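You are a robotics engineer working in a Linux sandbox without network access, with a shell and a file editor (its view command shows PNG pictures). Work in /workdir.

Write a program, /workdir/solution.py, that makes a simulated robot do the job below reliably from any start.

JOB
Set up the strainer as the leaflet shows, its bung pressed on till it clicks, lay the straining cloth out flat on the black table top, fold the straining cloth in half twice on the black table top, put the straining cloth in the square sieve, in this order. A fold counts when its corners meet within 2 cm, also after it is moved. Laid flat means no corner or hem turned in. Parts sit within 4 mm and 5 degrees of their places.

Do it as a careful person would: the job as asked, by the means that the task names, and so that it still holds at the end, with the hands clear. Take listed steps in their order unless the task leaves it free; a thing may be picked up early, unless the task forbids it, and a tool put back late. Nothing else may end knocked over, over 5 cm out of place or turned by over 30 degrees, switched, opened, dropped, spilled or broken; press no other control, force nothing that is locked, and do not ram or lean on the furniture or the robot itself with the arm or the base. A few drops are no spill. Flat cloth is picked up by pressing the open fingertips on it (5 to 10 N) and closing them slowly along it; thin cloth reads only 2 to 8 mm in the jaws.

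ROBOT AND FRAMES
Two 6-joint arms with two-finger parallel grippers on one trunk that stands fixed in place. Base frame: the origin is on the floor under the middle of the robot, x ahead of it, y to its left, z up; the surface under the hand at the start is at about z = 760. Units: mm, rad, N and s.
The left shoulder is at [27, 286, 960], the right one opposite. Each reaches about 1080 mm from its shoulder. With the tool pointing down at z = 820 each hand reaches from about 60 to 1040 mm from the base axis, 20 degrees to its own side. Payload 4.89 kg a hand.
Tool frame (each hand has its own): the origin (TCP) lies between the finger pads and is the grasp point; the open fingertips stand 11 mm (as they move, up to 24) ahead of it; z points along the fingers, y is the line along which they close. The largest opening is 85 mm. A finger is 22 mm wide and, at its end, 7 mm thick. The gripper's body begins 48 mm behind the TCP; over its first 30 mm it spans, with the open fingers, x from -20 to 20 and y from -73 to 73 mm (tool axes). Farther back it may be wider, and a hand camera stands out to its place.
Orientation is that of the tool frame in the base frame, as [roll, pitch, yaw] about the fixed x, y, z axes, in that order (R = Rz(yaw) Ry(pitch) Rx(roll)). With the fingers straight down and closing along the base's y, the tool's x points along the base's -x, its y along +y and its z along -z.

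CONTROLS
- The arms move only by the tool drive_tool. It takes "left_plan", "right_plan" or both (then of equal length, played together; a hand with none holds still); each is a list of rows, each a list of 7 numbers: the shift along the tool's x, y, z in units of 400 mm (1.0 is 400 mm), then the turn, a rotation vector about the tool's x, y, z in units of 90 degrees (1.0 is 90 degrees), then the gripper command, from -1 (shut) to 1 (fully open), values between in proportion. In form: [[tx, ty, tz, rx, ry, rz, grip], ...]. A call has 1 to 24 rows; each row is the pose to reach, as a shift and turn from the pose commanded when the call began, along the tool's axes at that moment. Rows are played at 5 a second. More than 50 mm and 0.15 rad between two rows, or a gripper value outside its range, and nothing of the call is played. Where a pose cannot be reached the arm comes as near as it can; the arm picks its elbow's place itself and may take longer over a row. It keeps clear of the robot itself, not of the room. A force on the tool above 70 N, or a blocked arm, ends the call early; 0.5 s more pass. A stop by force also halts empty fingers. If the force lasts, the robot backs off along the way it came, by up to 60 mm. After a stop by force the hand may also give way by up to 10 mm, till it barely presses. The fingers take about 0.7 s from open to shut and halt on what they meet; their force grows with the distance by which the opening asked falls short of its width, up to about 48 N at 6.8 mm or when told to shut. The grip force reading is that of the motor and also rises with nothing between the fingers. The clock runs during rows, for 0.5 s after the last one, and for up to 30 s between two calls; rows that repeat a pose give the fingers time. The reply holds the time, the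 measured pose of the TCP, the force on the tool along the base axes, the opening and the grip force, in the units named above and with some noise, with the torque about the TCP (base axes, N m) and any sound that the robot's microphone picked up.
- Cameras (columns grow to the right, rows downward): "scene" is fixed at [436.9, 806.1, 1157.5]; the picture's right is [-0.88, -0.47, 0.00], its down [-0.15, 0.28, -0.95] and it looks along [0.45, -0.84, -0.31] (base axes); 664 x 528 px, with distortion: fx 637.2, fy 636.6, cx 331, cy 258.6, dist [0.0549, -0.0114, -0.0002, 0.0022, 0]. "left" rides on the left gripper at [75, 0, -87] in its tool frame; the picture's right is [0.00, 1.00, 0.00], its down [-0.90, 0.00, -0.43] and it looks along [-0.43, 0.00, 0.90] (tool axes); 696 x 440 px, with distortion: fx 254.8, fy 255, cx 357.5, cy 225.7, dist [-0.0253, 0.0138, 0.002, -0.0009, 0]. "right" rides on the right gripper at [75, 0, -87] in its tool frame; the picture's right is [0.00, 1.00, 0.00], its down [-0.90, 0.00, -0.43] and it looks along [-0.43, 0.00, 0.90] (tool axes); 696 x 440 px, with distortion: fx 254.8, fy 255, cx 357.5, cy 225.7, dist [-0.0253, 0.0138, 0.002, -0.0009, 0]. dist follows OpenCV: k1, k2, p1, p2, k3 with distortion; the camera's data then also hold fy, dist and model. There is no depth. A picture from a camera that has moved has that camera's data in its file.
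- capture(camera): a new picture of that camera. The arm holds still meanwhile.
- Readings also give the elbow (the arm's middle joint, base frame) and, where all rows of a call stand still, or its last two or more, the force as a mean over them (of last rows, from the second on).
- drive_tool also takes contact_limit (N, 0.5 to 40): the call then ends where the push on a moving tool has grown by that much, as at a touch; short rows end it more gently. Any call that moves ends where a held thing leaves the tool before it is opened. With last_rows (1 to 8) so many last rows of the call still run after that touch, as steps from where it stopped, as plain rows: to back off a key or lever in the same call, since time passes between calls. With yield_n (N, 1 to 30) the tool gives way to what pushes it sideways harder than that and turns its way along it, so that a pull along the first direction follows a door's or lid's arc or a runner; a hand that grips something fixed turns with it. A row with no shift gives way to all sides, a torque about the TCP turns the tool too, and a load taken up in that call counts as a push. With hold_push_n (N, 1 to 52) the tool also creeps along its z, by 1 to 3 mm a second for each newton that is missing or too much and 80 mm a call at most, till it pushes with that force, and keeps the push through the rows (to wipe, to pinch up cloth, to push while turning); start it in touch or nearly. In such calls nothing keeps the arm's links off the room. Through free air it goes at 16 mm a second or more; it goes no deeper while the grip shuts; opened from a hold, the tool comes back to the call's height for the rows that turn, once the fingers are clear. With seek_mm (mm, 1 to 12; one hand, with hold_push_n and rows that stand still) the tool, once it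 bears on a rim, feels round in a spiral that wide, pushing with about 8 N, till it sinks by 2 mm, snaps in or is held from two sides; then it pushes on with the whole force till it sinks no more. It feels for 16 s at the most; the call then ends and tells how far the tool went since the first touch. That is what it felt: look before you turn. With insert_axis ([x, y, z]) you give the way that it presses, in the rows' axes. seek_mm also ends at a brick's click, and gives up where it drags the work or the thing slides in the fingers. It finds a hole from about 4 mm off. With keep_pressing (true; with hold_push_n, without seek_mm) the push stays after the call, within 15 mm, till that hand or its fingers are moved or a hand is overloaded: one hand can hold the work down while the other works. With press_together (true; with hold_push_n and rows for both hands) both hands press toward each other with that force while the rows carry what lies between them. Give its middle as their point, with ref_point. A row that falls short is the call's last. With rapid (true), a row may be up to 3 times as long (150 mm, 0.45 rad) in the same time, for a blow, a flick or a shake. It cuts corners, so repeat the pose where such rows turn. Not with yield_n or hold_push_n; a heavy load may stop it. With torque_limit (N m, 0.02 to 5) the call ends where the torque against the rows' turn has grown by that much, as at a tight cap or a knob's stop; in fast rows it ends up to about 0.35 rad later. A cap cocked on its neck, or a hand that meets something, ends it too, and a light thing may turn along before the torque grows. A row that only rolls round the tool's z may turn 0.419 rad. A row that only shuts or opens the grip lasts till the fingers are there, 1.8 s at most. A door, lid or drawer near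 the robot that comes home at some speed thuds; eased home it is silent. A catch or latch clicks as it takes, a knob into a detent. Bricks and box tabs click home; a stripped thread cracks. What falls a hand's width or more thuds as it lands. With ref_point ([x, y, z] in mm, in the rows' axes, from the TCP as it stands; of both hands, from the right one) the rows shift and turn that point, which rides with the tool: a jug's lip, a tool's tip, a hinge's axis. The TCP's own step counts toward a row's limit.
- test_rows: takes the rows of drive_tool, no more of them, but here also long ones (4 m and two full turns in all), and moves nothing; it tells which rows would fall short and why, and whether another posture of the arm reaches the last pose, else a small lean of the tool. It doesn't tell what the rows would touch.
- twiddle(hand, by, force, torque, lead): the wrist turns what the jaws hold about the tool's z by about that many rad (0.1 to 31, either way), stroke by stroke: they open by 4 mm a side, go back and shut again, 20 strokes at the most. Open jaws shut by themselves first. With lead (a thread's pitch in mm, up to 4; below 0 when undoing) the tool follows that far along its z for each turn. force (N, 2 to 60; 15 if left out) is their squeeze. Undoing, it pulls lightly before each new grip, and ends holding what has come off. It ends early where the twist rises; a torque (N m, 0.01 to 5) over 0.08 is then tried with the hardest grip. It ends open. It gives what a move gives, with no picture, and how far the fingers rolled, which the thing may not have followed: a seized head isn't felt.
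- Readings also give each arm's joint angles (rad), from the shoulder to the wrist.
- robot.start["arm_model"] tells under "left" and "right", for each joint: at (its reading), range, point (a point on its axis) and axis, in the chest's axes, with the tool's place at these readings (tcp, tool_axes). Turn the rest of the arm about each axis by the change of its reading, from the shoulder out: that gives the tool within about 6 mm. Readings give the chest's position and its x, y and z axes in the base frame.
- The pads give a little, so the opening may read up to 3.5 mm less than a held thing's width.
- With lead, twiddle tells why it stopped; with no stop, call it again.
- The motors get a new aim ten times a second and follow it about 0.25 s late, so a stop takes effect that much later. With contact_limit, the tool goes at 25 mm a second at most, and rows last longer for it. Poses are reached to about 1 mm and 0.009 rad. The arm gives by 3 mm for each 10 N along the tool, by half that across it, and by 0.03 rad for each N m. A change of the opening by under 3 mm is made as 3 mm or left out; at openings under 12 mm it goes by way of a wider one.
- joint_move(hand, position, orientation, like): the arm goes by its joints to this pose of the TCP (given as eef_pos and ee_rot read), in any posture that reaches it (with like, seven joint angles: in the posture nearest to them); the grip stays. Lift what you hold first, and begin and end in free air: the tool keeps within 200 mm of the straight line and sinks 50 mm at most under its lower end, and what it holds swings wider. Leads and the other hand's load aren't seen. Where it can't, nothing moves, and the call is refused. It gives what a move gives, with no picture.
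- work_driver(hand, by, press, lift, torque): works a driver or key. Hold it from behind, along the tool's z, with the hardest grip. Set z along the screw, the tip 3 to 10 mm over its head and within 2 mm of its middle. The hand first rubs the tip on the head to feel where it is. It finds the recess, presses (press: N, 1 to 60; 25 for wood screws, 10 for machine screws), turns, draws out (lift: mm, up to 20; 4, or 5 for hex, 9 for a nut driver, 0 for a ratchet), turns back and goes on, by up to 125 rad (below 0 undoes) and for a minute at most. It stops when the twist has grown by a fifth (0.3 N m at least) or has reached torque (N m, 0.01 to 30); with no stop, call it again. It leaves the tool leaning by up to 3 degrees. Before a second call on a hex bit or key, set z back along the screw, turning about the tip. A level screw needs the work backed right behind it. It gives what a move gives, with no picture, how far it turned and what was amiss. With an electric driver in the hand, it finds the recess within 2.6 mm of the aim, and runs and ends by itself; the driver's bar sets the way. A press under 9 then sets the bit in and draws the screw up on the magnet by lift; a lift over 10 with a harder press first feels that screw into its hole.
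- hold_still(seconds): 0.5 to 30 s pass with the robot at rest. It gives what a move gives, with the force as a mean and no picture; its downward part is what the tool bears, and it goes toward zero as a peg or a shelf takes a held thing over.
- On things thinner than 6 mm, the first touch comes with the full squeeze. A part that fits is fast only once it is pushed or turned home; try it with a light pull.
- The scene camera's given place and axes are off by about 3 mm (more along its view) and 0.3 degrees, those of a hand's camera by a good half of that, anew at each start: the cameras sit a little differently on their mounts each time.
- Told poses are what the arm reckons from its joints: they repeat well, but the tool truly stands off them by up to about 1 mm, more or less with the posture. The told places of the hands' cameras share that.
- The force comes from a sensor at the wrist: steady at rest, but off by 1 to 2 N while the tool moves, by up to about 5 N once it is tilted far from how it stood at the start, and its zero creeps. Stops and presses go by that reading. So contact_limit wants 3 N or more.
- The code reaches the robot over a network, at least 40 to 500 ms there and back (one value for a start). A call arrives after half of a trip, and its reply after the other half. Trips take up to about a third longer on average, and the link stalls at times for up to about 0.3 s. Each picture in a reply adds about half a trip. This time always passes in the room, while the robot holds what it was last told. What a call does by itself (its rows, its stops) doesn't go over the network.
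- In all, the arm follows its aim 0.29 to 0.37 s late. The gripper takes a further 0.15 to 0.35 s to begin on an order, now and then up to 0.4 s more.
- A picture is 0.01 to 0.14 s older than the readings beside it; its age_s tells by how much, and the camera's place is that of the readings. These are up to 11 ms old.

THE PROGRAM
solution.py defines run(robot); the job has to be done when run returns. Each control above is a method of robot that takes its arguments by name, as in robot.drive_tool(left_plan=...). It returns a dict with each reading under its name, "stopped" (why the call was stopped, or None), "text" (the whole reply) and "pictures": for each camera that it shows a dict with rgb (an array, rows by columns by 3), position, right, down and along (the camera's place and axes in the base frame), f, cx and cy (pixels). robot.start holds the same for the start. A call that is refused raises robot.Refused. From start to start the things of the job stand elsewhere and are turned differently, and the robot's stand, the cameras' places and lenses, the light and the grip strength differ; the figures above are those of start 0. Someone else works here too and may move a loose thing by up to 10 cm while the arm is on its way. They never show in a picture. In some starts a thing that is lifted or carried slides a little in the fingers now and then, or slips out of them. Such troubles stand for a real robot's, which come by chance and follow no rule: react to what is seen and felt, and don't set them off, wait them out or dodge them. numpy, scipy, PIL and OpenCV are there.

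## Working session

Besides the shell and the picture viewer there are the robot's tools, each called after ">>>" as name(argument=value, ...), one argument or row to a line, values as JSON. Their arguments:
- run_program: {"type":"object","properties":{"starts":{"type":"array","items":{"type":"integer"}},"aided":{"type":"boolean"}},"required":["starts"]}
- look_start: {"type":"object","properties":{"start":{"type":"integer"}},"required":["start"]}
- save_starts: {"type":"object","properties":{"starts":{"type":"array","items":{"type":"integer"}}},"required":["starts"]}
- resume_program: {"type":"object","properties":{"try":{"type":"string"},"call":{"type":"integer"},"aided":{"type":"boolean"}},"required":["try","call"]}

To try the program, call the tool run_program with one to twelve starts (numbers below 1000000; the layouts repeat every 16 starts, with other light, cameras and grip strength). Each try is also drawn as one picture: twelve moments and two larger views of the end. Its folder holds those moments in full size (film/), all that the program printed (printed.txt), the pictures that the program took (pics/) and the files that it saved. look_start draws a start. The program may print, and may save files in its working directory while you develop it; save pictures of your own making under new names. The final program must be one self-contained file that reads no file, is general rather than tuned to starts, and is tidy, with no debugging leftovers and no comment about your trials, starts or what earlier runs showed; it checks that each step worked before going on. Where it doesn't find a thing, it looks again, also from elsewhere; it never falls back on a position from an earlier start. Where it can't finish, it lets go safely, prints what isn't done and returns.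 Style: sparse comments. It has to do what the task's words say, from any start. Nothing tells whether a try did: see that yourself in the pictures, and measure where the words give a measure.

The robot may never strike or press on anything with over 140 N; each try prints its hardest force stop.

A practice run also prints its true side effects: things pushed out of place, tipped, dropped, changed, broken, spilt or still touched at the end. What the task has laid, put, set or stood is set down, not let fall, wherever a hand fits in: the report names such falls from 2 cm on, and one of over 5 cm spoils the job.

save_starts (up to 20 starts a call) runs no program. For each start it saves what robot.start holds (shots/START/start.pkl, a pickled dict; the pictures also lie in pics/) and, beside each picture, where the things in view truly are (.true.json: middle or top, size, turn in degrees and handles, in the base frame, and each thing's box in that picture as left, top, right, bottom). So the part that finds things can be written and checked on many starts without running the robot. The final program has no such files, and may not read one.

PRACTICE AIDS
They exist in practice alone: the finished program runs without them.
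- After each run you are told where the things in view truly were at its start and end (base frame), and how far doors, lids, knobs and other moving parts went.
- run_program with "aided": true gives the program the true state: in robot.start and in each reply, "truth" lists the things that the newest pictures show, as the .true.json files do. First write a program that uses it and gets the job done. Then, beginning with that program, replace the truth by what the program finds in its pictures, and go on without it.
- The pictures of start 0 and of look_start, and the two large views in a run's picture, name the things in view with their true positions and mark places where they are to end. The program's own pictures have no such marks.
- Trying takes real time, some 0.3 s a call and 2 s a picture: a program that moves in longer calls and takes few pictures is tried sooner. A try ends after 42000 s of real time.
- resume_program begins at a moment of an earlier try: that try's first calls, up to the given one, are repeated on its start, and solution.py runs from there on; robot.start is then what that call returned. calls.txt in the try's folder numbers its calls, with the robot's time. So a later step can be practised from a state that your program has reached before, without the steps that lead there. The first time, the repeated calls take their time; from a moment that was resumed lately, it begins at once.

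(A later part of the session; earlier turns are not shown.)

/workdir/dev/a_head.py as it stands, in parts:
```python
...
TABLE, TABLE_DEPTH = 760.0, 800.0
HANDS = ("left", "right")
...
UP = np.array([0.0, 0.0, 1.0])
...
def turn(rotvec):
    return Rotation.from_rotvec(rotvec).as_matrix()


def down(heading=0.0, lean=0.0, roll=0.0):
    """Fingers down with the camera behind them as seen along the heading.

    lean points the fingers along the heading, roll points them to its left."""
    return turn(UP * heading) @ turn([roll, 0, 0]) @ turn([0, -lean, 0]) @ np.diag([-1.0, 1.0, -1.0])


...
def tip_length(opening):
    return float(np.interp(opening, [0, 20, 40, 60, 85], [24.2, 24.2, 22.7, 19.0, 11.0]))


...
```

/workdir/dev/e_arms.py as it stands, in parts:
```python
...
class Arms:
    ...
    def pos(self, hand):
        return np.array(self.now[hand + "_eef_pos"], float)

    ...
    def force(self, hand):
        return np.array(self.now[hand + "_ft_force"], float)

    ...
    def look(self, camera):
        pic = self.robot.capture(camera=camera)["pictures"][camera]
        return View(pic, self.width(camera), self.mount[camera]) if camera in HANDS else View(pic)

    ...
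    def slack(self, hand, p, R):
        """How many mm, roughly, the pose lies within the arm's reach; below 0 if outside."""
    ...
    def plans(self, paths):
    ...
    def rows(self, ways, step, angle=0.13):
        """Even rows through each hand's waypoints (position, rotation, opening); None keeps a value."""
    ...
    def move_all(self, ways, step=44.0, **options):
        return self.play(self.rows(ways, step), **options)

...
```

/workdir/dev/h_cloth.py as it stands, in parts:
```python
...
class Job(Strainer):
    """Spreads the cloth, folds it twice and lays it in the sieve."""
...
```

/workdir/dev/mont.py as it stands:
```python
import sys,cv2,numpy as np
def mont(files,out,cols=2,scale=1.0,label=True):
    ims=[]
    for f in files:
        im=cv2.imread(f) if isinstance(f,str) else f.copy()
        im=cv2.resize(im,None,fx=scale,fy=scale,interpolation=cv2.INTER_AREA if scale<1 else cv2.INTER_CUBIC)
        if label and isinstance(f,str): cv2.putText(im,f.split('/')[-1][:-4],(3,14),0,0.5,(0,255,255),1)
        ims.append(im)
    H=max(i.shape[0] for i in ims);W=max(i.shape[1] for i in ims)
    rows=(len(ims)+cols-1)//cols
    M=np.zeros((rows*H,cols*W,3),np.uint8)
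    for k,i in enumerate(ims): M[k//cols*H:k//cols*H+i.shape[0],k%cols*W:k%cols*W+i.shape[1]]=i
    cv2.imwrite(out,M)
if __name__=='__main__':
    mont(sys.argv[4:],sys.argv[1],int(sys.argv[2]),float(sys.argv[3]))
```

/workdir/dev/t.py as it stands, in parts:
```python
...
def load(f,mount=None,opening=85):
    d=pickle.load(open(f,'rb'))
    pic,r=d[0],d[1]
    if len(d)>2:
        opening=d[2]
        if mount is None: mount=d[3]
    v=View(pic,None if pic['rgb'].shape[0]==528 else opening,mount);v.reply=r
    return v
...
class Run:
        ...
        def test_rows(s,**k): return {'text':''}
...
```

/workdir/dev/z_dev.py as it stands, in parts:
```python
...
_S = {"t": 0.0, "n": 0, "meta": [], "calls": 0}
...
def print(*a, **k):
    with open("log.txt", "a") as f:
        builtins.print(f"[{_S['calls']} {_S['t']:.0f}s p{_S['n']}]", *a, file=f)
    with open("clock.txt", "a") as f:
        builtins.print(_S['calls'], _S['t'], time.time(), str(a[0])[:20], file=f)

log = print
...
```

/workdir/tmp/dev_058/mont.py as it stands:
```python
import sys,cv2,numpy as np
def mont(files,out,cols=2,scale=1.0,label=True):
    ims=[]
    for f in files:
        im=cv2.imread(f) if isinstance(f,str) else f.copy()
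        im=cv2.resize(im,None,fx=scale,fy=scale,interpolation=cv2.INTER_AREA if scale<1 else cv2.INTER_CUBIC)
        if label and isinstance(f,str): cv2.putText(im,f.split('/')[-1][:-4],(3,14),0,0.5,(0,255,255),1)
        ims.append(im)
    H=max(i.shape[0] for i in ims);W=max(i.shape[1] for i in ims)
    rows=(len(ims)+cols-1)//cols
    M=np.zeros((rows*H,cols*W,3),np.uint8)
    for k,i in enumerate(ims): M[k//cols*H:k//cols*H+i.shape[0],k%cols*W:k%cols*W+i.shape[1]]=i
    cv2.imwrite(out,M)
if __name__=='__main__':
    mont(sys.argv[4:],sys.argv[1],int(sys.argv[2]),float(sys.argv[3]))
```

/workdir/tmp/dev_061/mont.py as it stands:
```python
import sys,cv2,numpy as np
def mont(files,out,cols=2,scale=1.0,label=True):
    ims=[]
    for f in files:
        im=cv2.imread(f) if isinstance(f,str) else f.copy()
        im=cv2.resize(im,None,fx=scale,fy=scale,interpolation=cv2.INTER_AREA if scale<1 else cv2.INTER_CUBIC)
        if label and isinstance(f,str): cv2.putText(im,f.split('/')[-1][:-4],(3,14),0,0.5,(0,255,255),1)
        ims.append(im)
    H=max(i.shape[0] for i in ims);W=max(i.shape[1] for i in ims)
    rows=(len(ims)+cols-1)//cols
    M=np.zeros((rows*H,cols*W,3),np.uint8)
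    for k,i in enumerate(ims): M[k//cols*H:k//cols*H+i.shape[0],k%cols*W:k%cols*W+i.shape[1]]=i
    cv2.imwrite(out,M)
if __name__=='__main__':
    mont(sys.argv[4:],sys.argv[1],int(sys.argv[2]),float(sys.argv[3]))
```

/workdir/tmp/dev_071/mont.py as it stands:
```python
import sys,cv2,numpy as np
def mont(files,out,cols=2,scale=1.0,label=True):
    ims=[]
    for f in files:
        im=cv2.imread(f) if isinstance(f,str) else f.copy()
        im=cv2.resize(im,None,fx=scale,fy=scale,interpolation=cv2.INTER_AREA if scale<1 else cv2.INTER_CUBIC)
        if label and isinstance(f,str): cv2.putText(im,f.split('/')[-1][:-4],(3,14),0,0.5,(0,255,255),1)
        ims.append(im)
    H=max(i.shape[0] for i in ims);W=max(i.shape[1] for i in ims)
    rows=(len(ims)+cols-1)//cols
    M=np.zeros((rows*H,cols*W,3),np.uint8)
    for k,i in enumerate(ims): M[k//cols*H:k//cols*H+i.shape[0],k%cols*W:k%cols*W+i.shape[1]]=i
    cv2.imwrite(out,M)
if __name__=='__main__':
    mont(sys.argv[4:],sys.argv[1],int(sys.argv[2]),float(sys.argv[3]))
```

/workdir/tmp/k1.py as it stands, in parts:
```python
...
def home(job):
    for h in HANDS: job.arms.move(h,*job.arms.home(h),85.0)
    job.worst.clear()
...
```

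View /workdir/tmp/a.png

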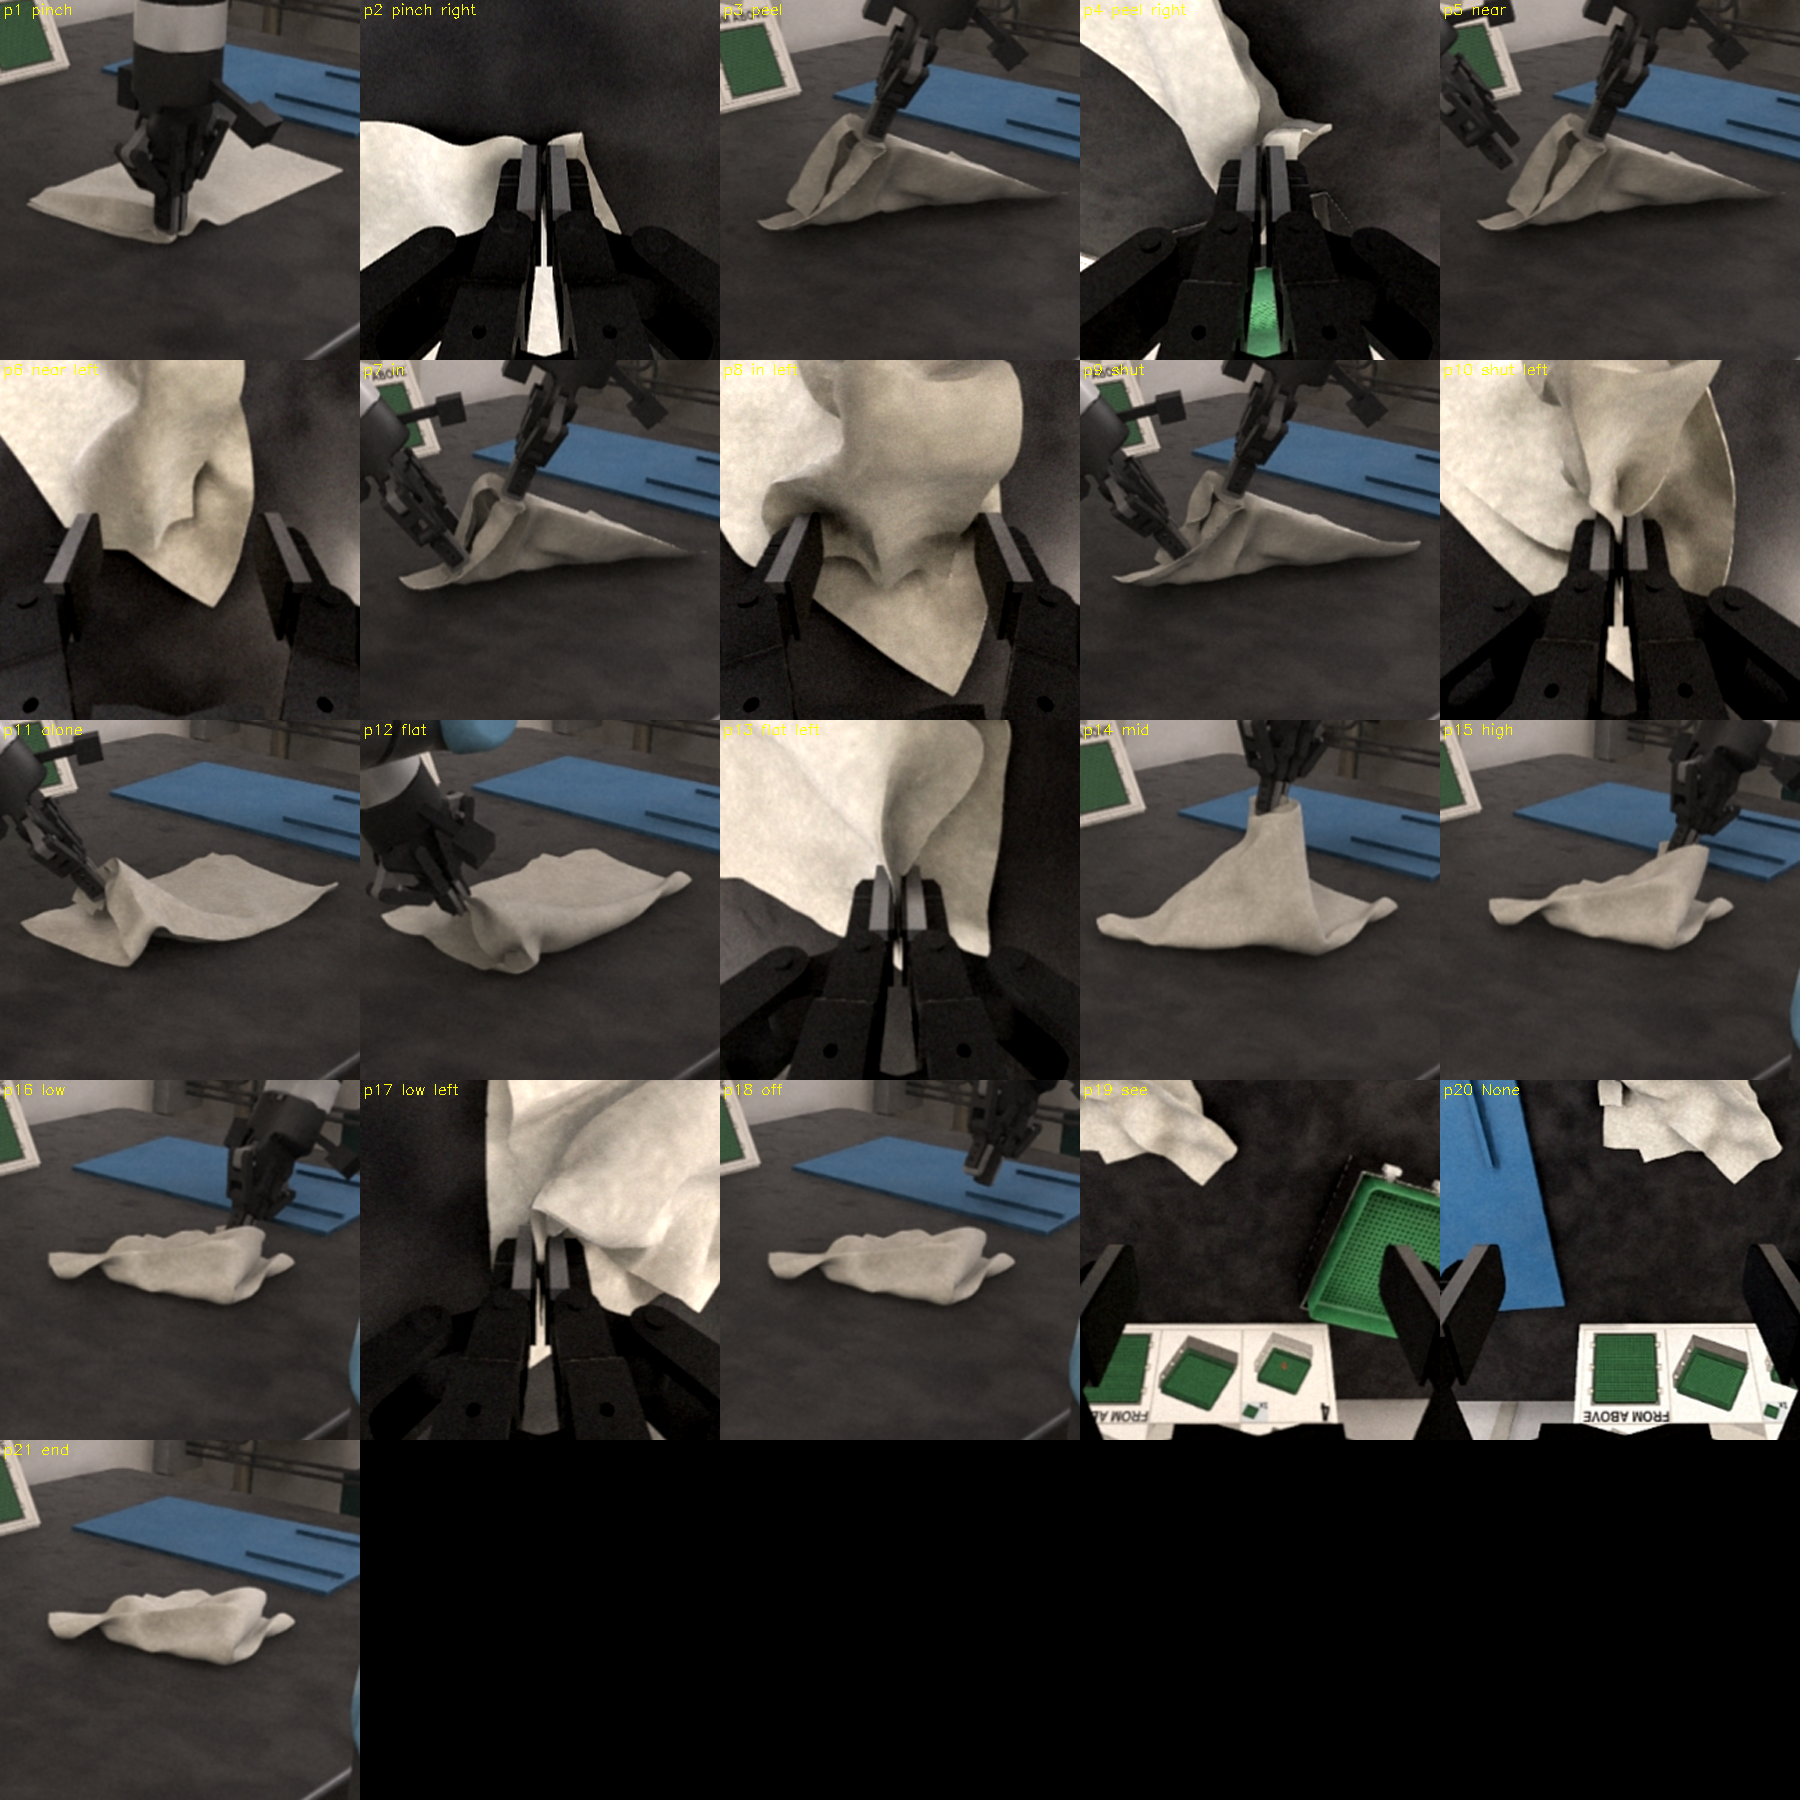

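```bash
cd /workdir
cat dev/a_head.py dev/d_table.py dev/y_run.py dev/mk.sh dev/stdata.py dev/m9.py | cut -c1-200; python3 - <<'E'
import json,glob
for s in range(16):
    T=json.load(open(glob.glob(f'/workdir/shots/{s}/pics/*scene.true.json')[0]))
    T=T if isinstance(T,list) else T.get('things',T)
    d={t['name']:t for t in T}
    f=lambda n:(np:=d.get(n)) and [round(x) for x in (np.get('centre') or np.get('top') or np.get('middle'))[:2]]+[np.get('turn',np.get('yaw',np.get('turned')))]
    print(s,f('black table top'),f('straining pan'),f('sieve board'),d.get('sieve board',{}).get('size'))
E
```

```text
"""Sets up the strainer, then spreads the straining cloth, folds it twice and puts it in the sieve."""
import itertools
from contextlib import suppress
from dataclasses import dataclass

import cv2
import numpy as np
from scipy import ndimage
from scipy.optimize import least_squares
from scipy.spatial.transform import Rotation

TABLE, TABLE_DEPTH = 760.0, 800.0
HANDS = ("left", "right")
OTHER = {"left": "right", "right": "left"}
UP = np.array([0.0, 0.0, 1.0])
ARM_GAP, BODY_CLEAR = 30.0, 272.0
CAMERA_AT = np.array([75.0, 0.0, -87.0])
CAMERA_AXES = np.array([[0.0, 1.0, 0.0], [-0.9026, 0.0, -0.4305], [-0.4305, 0.0, 0.9026]])

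PAN_SIDE, PAN_HEIGHT = 221.0, 60.0
NOTCHES, NOTCH_WIDTH, NOTCH_FLOOR = (-70.0, 0.0, 70.0), 13.4, 38.0
NIPPLE_TOP = 19.0
BAR_LENGTH, BAR_WIDTH, BAR_HEIGHT, HEAD_LENGTH, HEAD_WIDTH = 241.0, 11.0, 10.5, 8.0, 20.0
SIEVE_SIDE, SIEVE_HEIGHT, SIEVE_WALL, SIEVE_BITE = 208.0, 36.0, 4.0, 20.0
CLOTH_SIDE, CLOTH_HEAP, CLOTH_ROUNDS = 312.0, 75.0, 60
PLEAT, TWO_LAYERS, FOUR_LAYERS = 1.05, 2.3, 2.7
STRAINER = ("sieve", "pan", "walls", "heads")
BUNG_SIZE, BUNG_SEAT = 24.0, 18.5
BOARD_HEIGHT, RAIL_HEIGHT = 8.0, 16.0
BAR_ON_RAILS = TABLE + RAIL_HEIGHT + BAR_HEIGHT / 2


class GiveUp(Exception):
    """The job can't go on."""


class Mishap(Exception):
    """A step went wrong; it may be tried again after a new look."""


class PanMoved(Mishap):
    pass


class Slipped(Mishap):
    pass


# ---------------------------------------------------------------- geometry

def wrap(a, period=2 * np.pi):
    return (a + period / 2) % period - period / 2


def unit(v):
    return np.asarray(v, float) / max(np.linalg.norm(v), 1e-9)


def norm(v):
    return float(np.linalg.norm(v))


def bearing(v):
    return float(np.arctan2(v[1], v[0]))


def toward(a):
    return np.array([np.cos(a), np.sin(a), 0.0])


def at(xy, z):
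    return np.array([xy[0], xy[1], z], float)


def turn(rotvec):
    return Rotation.from_rotvec(rotvec).as_matrix()


def down(heading=0.0, lean=0.0, roll=0.0):
    """Fingers down with the camera behind them as seen along the heading.

    lean points the fingers along the heading, roll points them to its left."""
    return turn(UP * heading) @ turn([roll, 0, 0]) @ turn([0, -lean, 0]) @ np.diag([-1.0, 1.0, -1.0])


def heading_of(R):
    return bearing(R[:, 1]) - np.pi / 2


def tip_length(opening):
    return float(np.interp(opening, [0, 20, 40, 60, 85], [24.2, 24.2, 22.7, 19.0, 11.0]))


def square(centre, yaw, side, other=None):
    half = np.array([[1, 1], [-1, 1], [-1, -1], [1, -1]]) * [side / 2, (other or side) / 2]
    return np.asarray(centre, float)[:2] + half @ turn(UP * yaw)[:2, :2].T


def box_corners(x, y, z):
    return np.array([[a, b, c] for a in x for b in y for c in z], float)


# ---------------------------------------------------------------- the table

class Table:
    """What stands where on the table, as a map of heights."""

    def __init__(self):
        self.grid = Grid((150, -800), (1250, 850), 3.0)
        self.top = np.zeros(self.grid.shape, bool)
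        self.edge, self.things = 0.0, {}
        self.leaflet = np.zeros(self.grid.shape)

    def mark(self, name, corners, height):
        self.things[name] = self.grid.polygon(corners), height

    def heights(self, without=(), margin=0.0):
        out = self.leaflet.copy()
        for name, (mask, height) in self.things.items():
            if name not in without:
                out = np.maximum(out, mask * height)
        if margin:
            out = cv2.dilate(out, disc(np.ceil(margin / self.grid.step)))
        return TABLE + out

    def bare(self, without=()):
        return self.top & (self.heights(without) <= TABLE)

    def room(self, without=()):
        """The distance from each cell to the nearest thing or edge."""
        return ndimage.distance_transform_edt(np.pad(self.bare(without), 1))[1:-1, 1:-1] * self.grid.step

    def zone(self, view, without=()):
        """The pixels in which only the table top, the cloth or the things named can show."""
        rows, cols = np.indices(view.grey.shape)
        px = np.dstack([cols, rows])[::2, ::2].astype(float)
        heights = self.heights(("cloth", *without), 6.0)
        ok = self.grid.value(morph(self.top, cv2.MORPH_ERODE, 1), view.on_plane(px, TABLE))
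        for z in TABLE + np.array([0.5, 20, 40, 60, 84]):
            ok &= self.grid.value(heights, view.on_plane(px, z), 0) < z
        return cv2.resize(ok.astype(np.uint8), view.grey.shape[::-1], interpolation=cv2.INTER_NEAREST) > 0

    def find_top(self, views):
        """The top ends toward the robot where the floor begins to show."""
        grid = self.grid
        floor = []
        for v in views:
            c = cv2.GaussianBlur(v.colour, (0, 0), 1.0)
            floor.append(((c[..., 0] - c[..., 2]) / (c.mean(2) + 10) > 0.17) & (v.tint(0) < 0.25))
        shows = np.zeros(grid.shape, bool)
        for v, mask in zip(views, floor):
            shows |= common_mask([v], [mask], grid, TABLE)
        shows = morph(shows, cv2.MORPH_OPEN, 2)
        x, y = grid.xy[:, 0, 0], grid.xy[0, :, 1]
        middle = np.abs(y - 50) < 400
        rows = np.flatnonzero((shows[:, middle].mean(1) > 0.3) & (x < 560))
        if not len(rows):
            return False
        band = np.abs(x - x[rows[-1]]) < 40
        ends = [(y[j], x[np.flatnonzero(shows[:, j] & band)[-1]]) for j in np.flatnonzero(middle)
                if (shows[:, j] & band).any()]
        ends = np.array(ends)
        line = least_squares(lambda k: k[0] + k[1] * ends[:, 0] - ends[:, 1], [x[rows[-1]], 0], loss="cauchy", f_scale=3).x
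        self.top = grid.xy[..., 0] > line[0] + line[1] * grid.xy[..., 1] + 4
        self.top &= grid.xy[..., 0] < line[0] + TABLE_DEPTH
        self.edge = line[0]
        return True

    def trim_top(self):
        """Sideways, only the stretch that things stand on is known to be table."""
        y = self.grid.xy[..., 1]
        taken = y[self.things["board"][0] | self.things["pan"][0]]
        self.top &= (y > taken.min()) & (y < taken.max() + 15)

    def find_board(self, views):
        grid = self.grid
        masks = [np.maximum(v.tint(2), v.tint(1)) > 0.1 for v in views]
        plane = grid.plane(TABLE + BOARD_HEIGHT)
        votes = sum((v.sample(v.tint(2), plane) > 0.12) * v.sees(plane) * 1.0 for v in views)
        blue = (votes > 0) & common_mask(views, [morph(m, cv2.MORPH_CLOSE, 8) for m in masks], grid, plane[0, 0, 2], 1)
        blue = morph(morph(blue & (grid.xy[..., 0] > grid.xy[self.top][:, 0].min()), cv2.MORPH_OPEN, 2), cv2.MORPH_CLOSE, 6)
        found = blobs(blue, 25000 / grid.step ** 2)
        if not found:
            return False
        self.mark("board", cv2.boxPoints(cv2.minAreaRect(grid.xy[found[0]].astype(np.float32))), RAIL_HEIGHT)
        return True

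    def find_leaflet(self, views):
        """The leaflet's foot is the long straight step from the dark table to white paper."""
        grid = self.grid
        plane = grid.plane(TABLE + 2)
        total, count = np.zeros(grid.shape, np.float32), np.zeros(grid.shape, np.float32)
        for v in views:
            level = np.log(v.sample(whiteness(v), plane) + 20)
            seen = morph(v.sees(plane), cv2.MORPH_ERODE, 3)
            total += np.clip(np.roll(level, -2, 0) - np.roll(level, 2, 0), 0, 0.7) * seen
            count += seen
        step = total / np.maximum(count, 1) * (grid.xy[..., 0] < grid.xy[self.top][:, 0].max() - 60)
        step *= grid.xy[..., 0] > 560
        best = (0.3, None, 0.0)
        for yaw in np.radians(np.arange(-20, 21, 1.0)):
            kernel = np.zeros((151, 151), np.float32)
            ends = 75 + np.outer([-1, 1], toward(yaw + np.pi / 2)[:2]) * 210 / grid.step
            cv2.line(kernel, *(tuple(int(round(16 * c)) for c in e[::-1]) for e in ends), 1.0, 1, shift=4)
            score = cv2.filter2D(step.astype(np.float32), -1, kernel / kernel.sum()) * (np.abs(grid.xy[..., 1] - 70) < 280)
            cell = np.unravel_index(np.argmax(score), grid.shape)
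            if score[cell] > best[0]:
                best = score[cell], grid.place(cell), yaw
        if best[1] is None:
            return False
        behind, aside = np.moveaxis((grid.xy - best[1]) @ turn(UP * best[2])[:2, :2], -1, 0)
        self.leaflet = np.clip(behind * 2.0 + 12, 0, 270) * ((behind > -4) & (np.abs(aside) < 222))
        return True

    def cloth_in(self, views):
        """The cloth's footprint on the map, or None."""
        masks = [cloth_mask(v, self.zone(v)) for v in views]
        found = blobs(morph(common_mask(views, masks, self.grid, TABLE + 4, 1), cv2.MORPH_OPEN, 1), 8000 / self.grid.step ** 2)
        return found[0] if found else None



def run(robot):
    job = Job(robot)
    steps = [("press the bung on", job.do_bung), ("seat the bars", job.do_bars), ("seat the sieve", job.do_sieve),
             ("spread the cloth, fold it twice and put it in the sieve", job.do_cloth)]
    try:
        while steps:
            steps[0][1]()
            del steps[0]
    except GiveUp as trouble:
        print(f"Stopped: {trouble}. Not done: {'; '.join(name for name, _ in steps)}.")
        job.recover()
    else:
        print("The job is done.")
#!/bin/bash
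cd /workdir; cat dev/[a-y]_*.py dev/z_dev.py $(for m in "$@"; do echo dev/$m.py; done) > solution.py; python3 -m py_compile solution.py && date

def resumed(robot):
    import zlib, base64
    st = pickle.loads(zlib.decompress(base64.b64decode(b'eJzt3W3MnfddH3AfO66rKBOwWSVaNboXI7MmFEHbF4WN9pBobdUbe5unVmw8FDt2ctI6cXDurGpEJb+JE0/31km9wisQ2iYVacAkHgRM0+RUIKFJk3gQIIGKuiGQQCBU+oK3wQ93u/Tyw/+
    job = Job(robot)
    job.table.__dict__.update(st["table"] | {"grid": job.table.grid})
    job.table.edge = job.table.grid.xy[job.table.top][:, 0].min() - 4
    job.pan, job.sieve, job.arms.mount = st["pan"], st["sieve"], st["mount"]
    job.table.mark("sieve", square(job.sieve, job.sieve[3], SIEVE_SIDE), job.sieve[2] - TABLE + 2)
    pickle.dump(st, open("state.pkl", "wb"))
    _S["cloth"] = True
    return job

CLOTH_ROUNDS = 5
FOLDS = 0
def main(robot):
    job = resumed(robot)
    job.table.things.pop("cloth", None); job.cloth = np.array([520.0, 60.0, TABLE]); _S["cap"] = 1
    job.folds, job.crease = FOLDS, np.array([-1.0, 0, 0])
    job.do_cloth(); print("DONE")
0 [775, 0, 0.0] [820, 320, 2.0] [809, -421, -94.0] [250.0, 380.0, 16.0]
1 [675, 150, 0.0] [667, 469, -141.0] [635, -261, -104.0] [250.0, 380.0, 16.0]
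2 [675, -50, 0.0] [644, 215, -148.0] [626, -423, -103.0] [250.0, 380.0, 16.0]
3 [775, 50, 0.0] [806, 313, 170.0] [682, -378, -77.0] [250.0, 380.0, 16.0]
4 [725, 150, 0.0] [678, 451, -97.0] [775, -266, -97.0] [250.0, 380.0, 16.0]
5 [775, 50, 0.0] [739, 355, -43.0] [681, -390, -74.0] [250.0, 380.0, 16.0]
6 [675, 150, 0.0] [732, 388, 85.0] [655, -224, -92.0] [250.0, 380.0, 16.0]
7 [625, 50, 0.0] [602, 342, -81.0] [565, -290, -84.0] [250.0, 380.0, 16.0]
8 [625, 100, 0.0] [561, 418, 4.0] [542, -237, -72.0] [250.0, 380.0, 16.0]
9 [625, 50, 0.0] [709, 381, 85.0] [603, -349, -92.0] [250.0, 380.0, 16.0]
10 [625, 100, 0.0] [518, 347, 6.0] [566, -345, -80.0] [250.0, 380.0, 16.0]
11 [625, 150, 0.0] [615, 437, -71.0] [664, -266, -80.0] [250.0, 380.0, 16.0]
12 [725, 100, 0.0] [727, 451, 103.0] [691, -268, -103.0] [250.0, 380.0, 16.0]
13 [675, 100, 0.0] [719, 371, -17.0] [661, -294, -85.0] [250.0, 380.0, 16.0]
14 [775, -50, 0.0] [761, 275, -25.0] [813, -448, -83.0] [250.0, 380.0, 16.0]
15 [625, 100, 0.0] [678, 359, 85.0] [525, -182, -95.0] [250.0, 380.0, 16.0]
```

```bash
cd /workdir; cat > dev/m19.py <<'E'

def main(robot):
    job = Job(robot); arms = job.arms
    def pose(P, slant, heading, w):
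        R = turn([0, -slant, 0]) @ down(heading)
        n = R[:, 1] * np.sign(R[2, 1])
        return np.array(P, float) + n * w / 2 - R[:, 2] * tip_length(w), R
    arms.move_all({h: [arms.home(h)] for h in HANDS})
    for hand in HANDS:
        for heading in (np.pi / 2, -np.pi / 2):
            arms.move_all({hand: [(np.array([420., 0, 960]), down(heading))]})
            for edge in (205, 255, 355):
                for slant in (0.5, 0.7, 0.9):
                    row = []
                    for y in (-90, -30, 30, 90, 150):
                        p, R = pose((edge - 42, y, TABLE - 20), slant, heading, 50)
                        paths = arms.rows({hand: [(p + UP * 120, R), (p, R)]}, 40.0, 0.16)[hand]
                        picks = np.unique(np.linspace(0, len(paths) - 1, 24).round().astype(int))
                        r = robot._r.test_rows(**arms.plans({hand: [paths[k] for k in picks]}))
                        bad = [l for l in r["text"].split("\n") if "fall short" in l]
                        row.append((int(arms.slack(hand, p, R)), "X" if bad else "ok"))
                        if bad and y == 30: last = bad[0][:260]
                    log(hand, round(heading, 1), edge, slant, row, last if row[2][1] == "X" else "")
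        arms.move_all({hand: [arms.home(hand)]})
    for hand, heading in (("right", -np.pi / 2), ("left", np.pi / 2)):
        for slant in (0.5, 0.7, 0.9):
            p, R = pose((205 - 42, 30, TABLE - 20), slant, heading, 50)
            try:
                arms.move_all({hand: [(p + UP * 150, R, 50.0), (p, R)]}, 30.0)
            except Mishap as m: log("mishap", m)
            log(hand, slant, arms.pos(hand) - p, arms.now[hand + "_joint angles"], arms.force(hand))
            _S["tag"] = f"{hand}{slant}"; arms.look("scene"); arms.look(hand)
            arms.move_all({hand: [(p + UP * 150, R)]}, 30.0)
        arms.move_all({hand: [arms.home(hand)]})
E
dev/mk.sh m19
```

```text
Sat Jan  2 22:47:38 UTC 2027
```

>>> run_program(
  starts=[15],
  aided=true,
)

```text
start 15: the program ran to its end; ended at 113 s after 215 calls; force stops 0; side effects: none; picture: runs/101_start15/film.png
truly, at the start (base frame, mm): straining pan middle [678.0, 359.0, 790.0], turned 85.0 degrees; support bar middle [358.0, -166.0, 781.0], turned -95.0 degrees; support bar middle [404.0, -170.0, 781.0], turned -95.0 degrees; support bar middle [450.0, -175.0, 781.0], turned -95.0 degrees; square sieve middle [673.0, -222.0, 786.0], turned -9.0 degrees; drain bung middle [418.0, 138.0, 772.0], turned 112.0 degrees; straining cloth middle [678.0, 65.0, 781.0], its own corners [[641.0, 51.0, 761.0], [699.0, -25.0, 760.0], [730.0, 62.0, 802.0], [581.0, 173.0, 761.0]], 21% lying open; black table top top [625.0, 100.0, 760.0], turned 0.0 degrees; square sieve top [673.0, -222.0, 772.0], turned -9.0 degrees; sieve board middle [525.0, -182.0, 768.0], turned -95.0 degrees; aluminium guide bar middle [650.0, 630.0, 769.0], turned -2.0 degrees; strainer leaflet middle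 [920.0, 94.0, 893.0], turned -92.0 degrees
truly, at the end (base frame, mm): straining pan middle [678.0, 359.0, 790.0], turned 85.0 degrees; support bar middle [358.0, -166.0, 781.0], turned -95.0 degrees; support bar middle [404.0, -170.0, 781.0], turned -95.0 degrees; support bar middle [450.0, -175.0, 781.0], turned -95.0 degrees; square sieve middle [673.0, -222.0, 786.0], turned -9.0 degrees; drain bung middle [418.0, 138.0, 772.0], turned 112.0 degrees; straining cloth middle [678.0, 65.0, 781.0], its own corners [[641.0, 51.0, 761.0], [699.0, -25.0, 760.0], [730.0, 62.0, 802.0], [581.0, 173.0, 761.0]], 21% lying open; black table top top [625.0, 100.0, 760.0], turned 0.0 degrees; square sieve top [673.0, -222.0, 772.0], turned -9.0 degrees; aluminium guide bar middle [650.0, 630.0, 769.0], turned -2.0 degrees; sieve board middle [525.0, -182.0, 768.0], turned -95.0 degrees
```

```bash
cd /workdir; d=$(ls runs | tail -1); cut -c1-380 runs/$d/log.txt; ls runs/$d/pics | head -30
```

```text
[2 6s p0] left 1.6 205 0.5 [(7, 'X'), (22, 'X'), (41, 'X'), (4, 'X'), (-61, 'X')] left hand would fall short: row 9, 10 (row 9: the arm would meet the robot's body; short by 24.0 mm and 0.0 rad; no clear posture reaches the last pose from here)
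[2 6s p0] left 1.6 205 0.7 [(-28, 'X'), (-19, 'X'), (-6, 'X'), (9, 'X'), (-53, 'X')] left hand would fall short: row 9, 10 (row 9: the arm would meet the robot's body; short by 29.0 mm and 0.0 rad; no clear posture reaches the last pose from here)
[2 6s p0] left 1.6 205 0.9 [(-60, 'X'), (-55, 'X'), (-49, 'X'), (-40, 'X'), (-35, 'X')] left hand would fall short: row 7, 8, 9, 10 (row 7: the arm would meet the robot's body; short by 18.0 mm and 0.052 rad; no clear posture reaches the last pose from here)
[2 6s p0] left 1.6 255 0.5 [(46, 'X'), (65, 'X'), (73, 'X'), (10, 'X'), (-53, 'X')] left hand would fall short: row 9 (row 9: the arm would meet the robot's body; short by 35.0 mm and 0.0 rad; no clear posture reaches the last pose from here; it does with the tool turned by [0.0, 0.524, 0.0] rad about the base axes)
[2 6s p0] left 1.6 255 0.7 [(11, 'X'), (25, 'X'), (45, 'X'), (10, 'X'), (-50, 'X')] left hand would fall short: row 8, 9 (row 8: the arm would meet the robot's body; short by 10.0 mm and 0.0 rad; no clear posture reaches the last pose from here)
[2 6s p0] left 1.6 255 0.9 [(-20, 'X'), (-10, 'X'), (3, 'X'), (22, 'X'), (-33, 'X')] left hand would fall short: row 8, 9 (row 8: the arm would meet the robot's body; short by 24.0 mm and 0.0 rad; no clear posture reaches the last pose from here)
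[2 6s p0] left 1.6 355 0.5 [(118, 'ok'), (144, 'ok'), (101, 'ok'), (44, 'ok'), (-12, 'ok')] 
[2 6s p0] left 1.6 355 0.7 [(86, 'ok'), (109, 'ok'), (94, 'ok'), (36, 'ok'), (-19, 'ok')] 
[2 6s p0] left 1.6 355 0.9 [(56, 'ok'), (77, 'ok'), (100, 'ok'), (45, 'ok'), (-4, 'X')] 
[4 24s p0] left -1.6 205 0.5 [(193, 'X'), (131, 'X'), (68, 'X'), (4, 'X'), (-61, 'X')] left hand would fall short: row 9, 10 (row 9: the arm would meet the robot's body; short by 23.0 mm and 0.0 rad; no clear posture reaches the last pose from here)
[4 24s p0] left -1.6 205 0.7 [(196, 'X'), (134, 'X'), (72, 'X'), (9, 'X'), (-53, 'X')] left hand would fall short: row 9, 10 (row 9: the arm would meet the robot's body; short by 29.0 mm and 0.0 rad; no clear posture reaches the last pose from here)
[4 24s p0] left -1.6 205 0.9 [(203, 'X'), (143, 'X'), (83, 'X'), (22, 'X'), (-35, 'X')] left hand would fall short: row 7, 8, 9, 10 (row 7: the arm would meet the robot's body; short by 18.0 mm and 0.052 rad; no clear posture reaches the last pose from here)
[4 24s p0] left -1.6 255 0.5 [(196, 'X'), (135, 'X'), (73, 'X'), (10, 'X'), (-53, 'X')] left hand would fall short: row 9 (row 9: the arm would meet the robot's body; short by 36.0 mm and 0.0 rad; no clear posture reaches the last pose from here; it does with the tool turned by [0.0, 0.524, 0.0] rad about the base axes)
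[4 24s p0] left -1.6 255 0.7 [(195, 'X'), (134, 'X'), (72, 'X'), (10, 'X'), (-50, 'X')] left hand would fall short: row 8, 9 (row 8: the arm would meet the robot's body; short by 10.0 mm and 0.0 rad; no clear posture reaches the last pose from here)
[4 24s p0] left -1.6 255 0.9 [(201, 'X'), (141, 'X'), (81, 'X'), (22, 'X'), (-33, 'X')] left hand would fall short: row 8, 9 (row 8: the arm would meet the robot's body; short by 23.0 mm and 0.0 rad; no clear posture reaches the last pose from here)
[4 24s p0] left -1.6 355 0.5 [(218, 'ok'), (159, 'ok'), (101, 'ok'), (44, 'ok'), (-12, 'ok')] 
[4 24s p0] left -1.6 355 0.7 [(211, 'ok'), (152, 'ok'), (94, 'ok'), (36, 'ok'), (-19, 'ok')] 
[4 24s p0] left -1.6 355 0.9 [(213, 'ok'), (156, 'ok'), (100, 'ok'), (45, 'ok'), (-4, 'X')] 
[6 42s p0] right 1.6 205 0.5 [(4, 'X'), (68, 'X'), (130, 'X'), (193, 'X'), (254, 'X')] right hand would fall short: row 9, 10 (row 9: the arm would meet the robot's body; short by 25.0 mm and 0.0 rad; no clear posture reaches the last pose from here)
[6 42s p0] right 1.6 205 0.7 [(9, 'X'), (71, 'X'), (133, 'X'), (195, 'X'), (257, 'X')] right hand would fall short: row 9, 10 (row 9: the arm would meet the robot's body; short by 30.0 mm and 0.0 rad; no clear posture reaches the last pose from here)
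[6 42s p0] right 1.6 205 0.9 [(22, 'X'), (82, 'X'), (142, 'X'), (203, 'X'), (263, 'X')] right hand would fall short: row 7, 8, 9, 10 (row 7: the arm would meet the robot's body; short by 20.0 mm and 0.07 rad; no clear posture reaches the last pose from here)
[6 42s p0] right 1.6 255 0.5 [(9, 'X'), (72, 'X'), (134, 'X'), (196, 'X'), (257, 'X')] right hand would fall short: row 9 (row 9: the arm would meet the robot's body; short by 36.0 mm and 0.0 rad; no clear posture reaches the last pose from here; it does with the tool turned by [0.0, 0.524, 0.0] rad about the base axes)
[6 42s p0] right 1.6 255 0.7 [(10, 'X'), (72, 'X'), (133, 'X'), (195, 'X'), (256, 'X')] right hand would fall short: row 8, 9 (row 8: the arm would meet the robot's body; short by 10.0 mm and 0.0 rad; no clear posture reaches the last pose from here)
[6 42s p0] right 1.6 255 0.9 [(22, 'X'), (80, 'X'), (140, 'X'), (200, 'X'), (261, 'X')] right hand would fall short: row 8, 9 (row 8: the arm would meet the robot's body; short by 25.0 mm and 0.0 rad; no clear posture reaches the last pose from here)
[6 42s p0] right 1.6 355 0.5 [(43, 'ok'), (101, 'ok'), (159, 'ok'), (217, 'ok'), (276, 'ok')] 
[6 42s p0] right 1.6 355 0.7 [(36, 'ok'), (93, 'ok'), (151, 'ok'), (210, 'ok'), (269, 'ok')] 
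[6 42s p0] right 1.6 355 0.9 [(45, 'X'), (99, 'ok'), (155, 'ok'), (213, 'ok'), (271, 'ok')] 
[8 60s p0] right -1.6 205 0.5 [(4, 'X'), (41, 'X'), (22, 'X'), (8, 'X'), (-3, 'X')] right hand would fall short: row 9, 10 (row 9: the arm would meet the robot's body; short by 25.0 mm and 0.0 rad; no clear posture reaches the last pose from here)
[8 60s p0] right -1.6 205 0.7 [(9, 'X'), (-6, 'X'), (-19, 'X'), (-28, 'X'), (-35, 'X')] right hand would fall short: row 9, 10 (row 9: the arm would meet the robot's body; short by 30.0 mm and 0.0 rad; no clear posture reaches the last pose from here)
[8 60s p0] right -1.6 205 0.9 [(-40, 'X'), (-49, 'X'), (-55, 'X'), (-60, 'X'), (-64, 'X')] right hand would fall short: row 7, 8, 9, 10 (row 7: the arm would meet the robot's body; short by 20.0 mm and 0.07 rad; no clear posture reaches the last pose from here)
[8 60s p0] right -1.6 255 0.5 [(9, 'X'), (72, 'X'), (66, 'X'), (46, 'X'), (31, 'X')] right hand would fall short: row 9 (row 9: the arm would meet the robot's body; short by 36.0 mm and 0.0 rad; no clear posture reaches the last pose from here; it does with the tool turned by [0.0, 0.524, 0.0] rad about the base axes)
[8 60s p0] right -1.6 255 0.7 [(10, 'X'), (45, 'X'), (25, 'X'), (11, 'X'), (0, 'X')] right hand would fall short: row 8, 9 (row 8: the arm would meet the robot's body; short by 10.0 mm and 0.0 rad; no clear posture reaches the last pose from here)
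[8 60s p0] right -1.6 255 0.9 [(22, 'X'), (3, 'X'), (-10, 'X'), (-20, 'X'), (-28, 'X')] right hand would fall short: row 8, 9 (row 8: the arm would meet the robot's body; short by 24.0 mm and 0.0 rad; no clear posture reaches the last pose from here)
[8 60s p0] right -1.6 355 0.5 [(43, 'ok'), (101, 'ok'), (145, 'ok'), (118, 'ok'), (96, 'ok')] 
[8 60s p0] right -1.6 355 0.7 [(36, 'ok'), (93, 'ok'), (110, 'ok'), (86, 'ok'), (67, 'ok')] 
[8 60s p0] right -1.6 355 0.9 [(45, 'ok'), (99, 'ok'), (77, 'ok'), (57, 'ok'), (40, 'ok')] 
[10 80s p0]    >> right hand out of reach, approached as far as the arm can: row 22 (row 22: the arm would meet the robot's body; short by 6.0 mm and 0.0 rad)
[10 80s p0] mishap the right hand can't get there
[10 80s p0] right 0.5 [ 0.96 -0.8  63.82] [1.267, 0.302, 0.0, 2.292, 2.751, 2.046, 2.801] [0.1 0.6 0.8]
[14 85s p2]    >> right hand out of reach, approached as far as the arm can: row 5 (row 5: the arm would meet the robot's body; short by 5.0 mm and 0.0 rad)
[14 85s p2] mishap the right hand can't get there
[14 85s p2] right 0.7 [ 0.81  0.3  65.05] [1.374, 0.377, 0.0, 2.295, 2.834, 2.257, 2.889] [0.4 0.6 2. ]
[18 88s p4]    >> right hand out of reach, approached as far as the arm can: row 2 (row 2: the arm would meet the robot's body; short by 5.0 mm and 0.14 rad)
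[18 88s p4] mishap the right hand can't get there
[18 88s p4] right 0.9 [  4.39  -0.1  149.86] [1.401, 0.182, 0.0, 2.241, 2.58, 2.313, 2.909] [0.9 0.  1.7]
[21 90s p6]    >> right hand out of reach, approached as far as the arm can: row 1 (row 1: the arm would meet the robot's body; short by 2.0 mm and 0.07 rad)
[23 99s p6]    >> left hand out of reach, approached as far as the arm can: row 21 (row 21: the arm would meet the robot's body; short by 6.0 mm and 0.0 rad)
[23 99s p6] mishap the left hand can't get there
[23 99s p6] left 0.5 [ 0.56  0.1  64.92] [1.225, 0.204, 0.0, 2.454, 2.841, 2.044, 2.752] [-0.4  0.  -1.4]
[27 103s p8]    >> left hand out of reach, approached as far as the arm can: row 5 (row 5: the arm would meet the robot's body; short by 5.0 mm and 0.0 rad)
[27 103s p8] mishap the left hand can't get there
[27 103s p8] left 0.7 [-0.09 -0.5  65.35] [1.342, 0.293, 0.0, 2.461, 2.941, 2.246, 2.848] [-0.5  0.4 -2.9]
[31 107s p10]    >> left hand out of reach, approached as far as the arm can: row 2 (row 2: the arm would meet the robot's body; short by 4.0 mm and 0.122 rad)
[31 107s p10] mishap the left hand can't get there
[31 107s p10] left 0.9 [  4.59  -0.2  149.56] [1.382, 0.068, 0.0, 2.402, 2.651, 2.325, 2.88] [-0.7  0.8 -3.6]
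[34 109s p12]    >> left hand out of reach, approached as far as the arm can: row 1 (row 1: the arm would meet the robot's body; short by 5.0 mm and 0.122 rad)
000_left.json
000_left.png
000_right.json
000_right.png
000_scene.json
000_scene.png
205_scene.json
205_scene.png
206_right.json
206_right.png
209_scene.json
209_scene.png
210_right.json
210_right.png
213_scene.json
213_scene.png
214_right.json
214_right.png
220_scene.json
220_scene.png
221_left.json
221_left.png
224_scene.json
224_scene.png
225_left.json
225_left.png
228_scene.json
228_scene.png
229_left.json
229_left.png
```

```bash
cd /workdir; python3 dev/mont.py tmp/a.png 3 0.9 runs/101_start15/pics/{205_scene,206_right,209_scene,220_scene,221_left,224_scene}.png; ls runs/101_start15/film
```

```text
00_0s.png
01_11s.png
02_23s.png
03_34s.png
04_44s.png
05_59s.png
06_75s.png
07_81s.png
08_89s.png
09_99s.png
10_104s.png
11_113s.png
```

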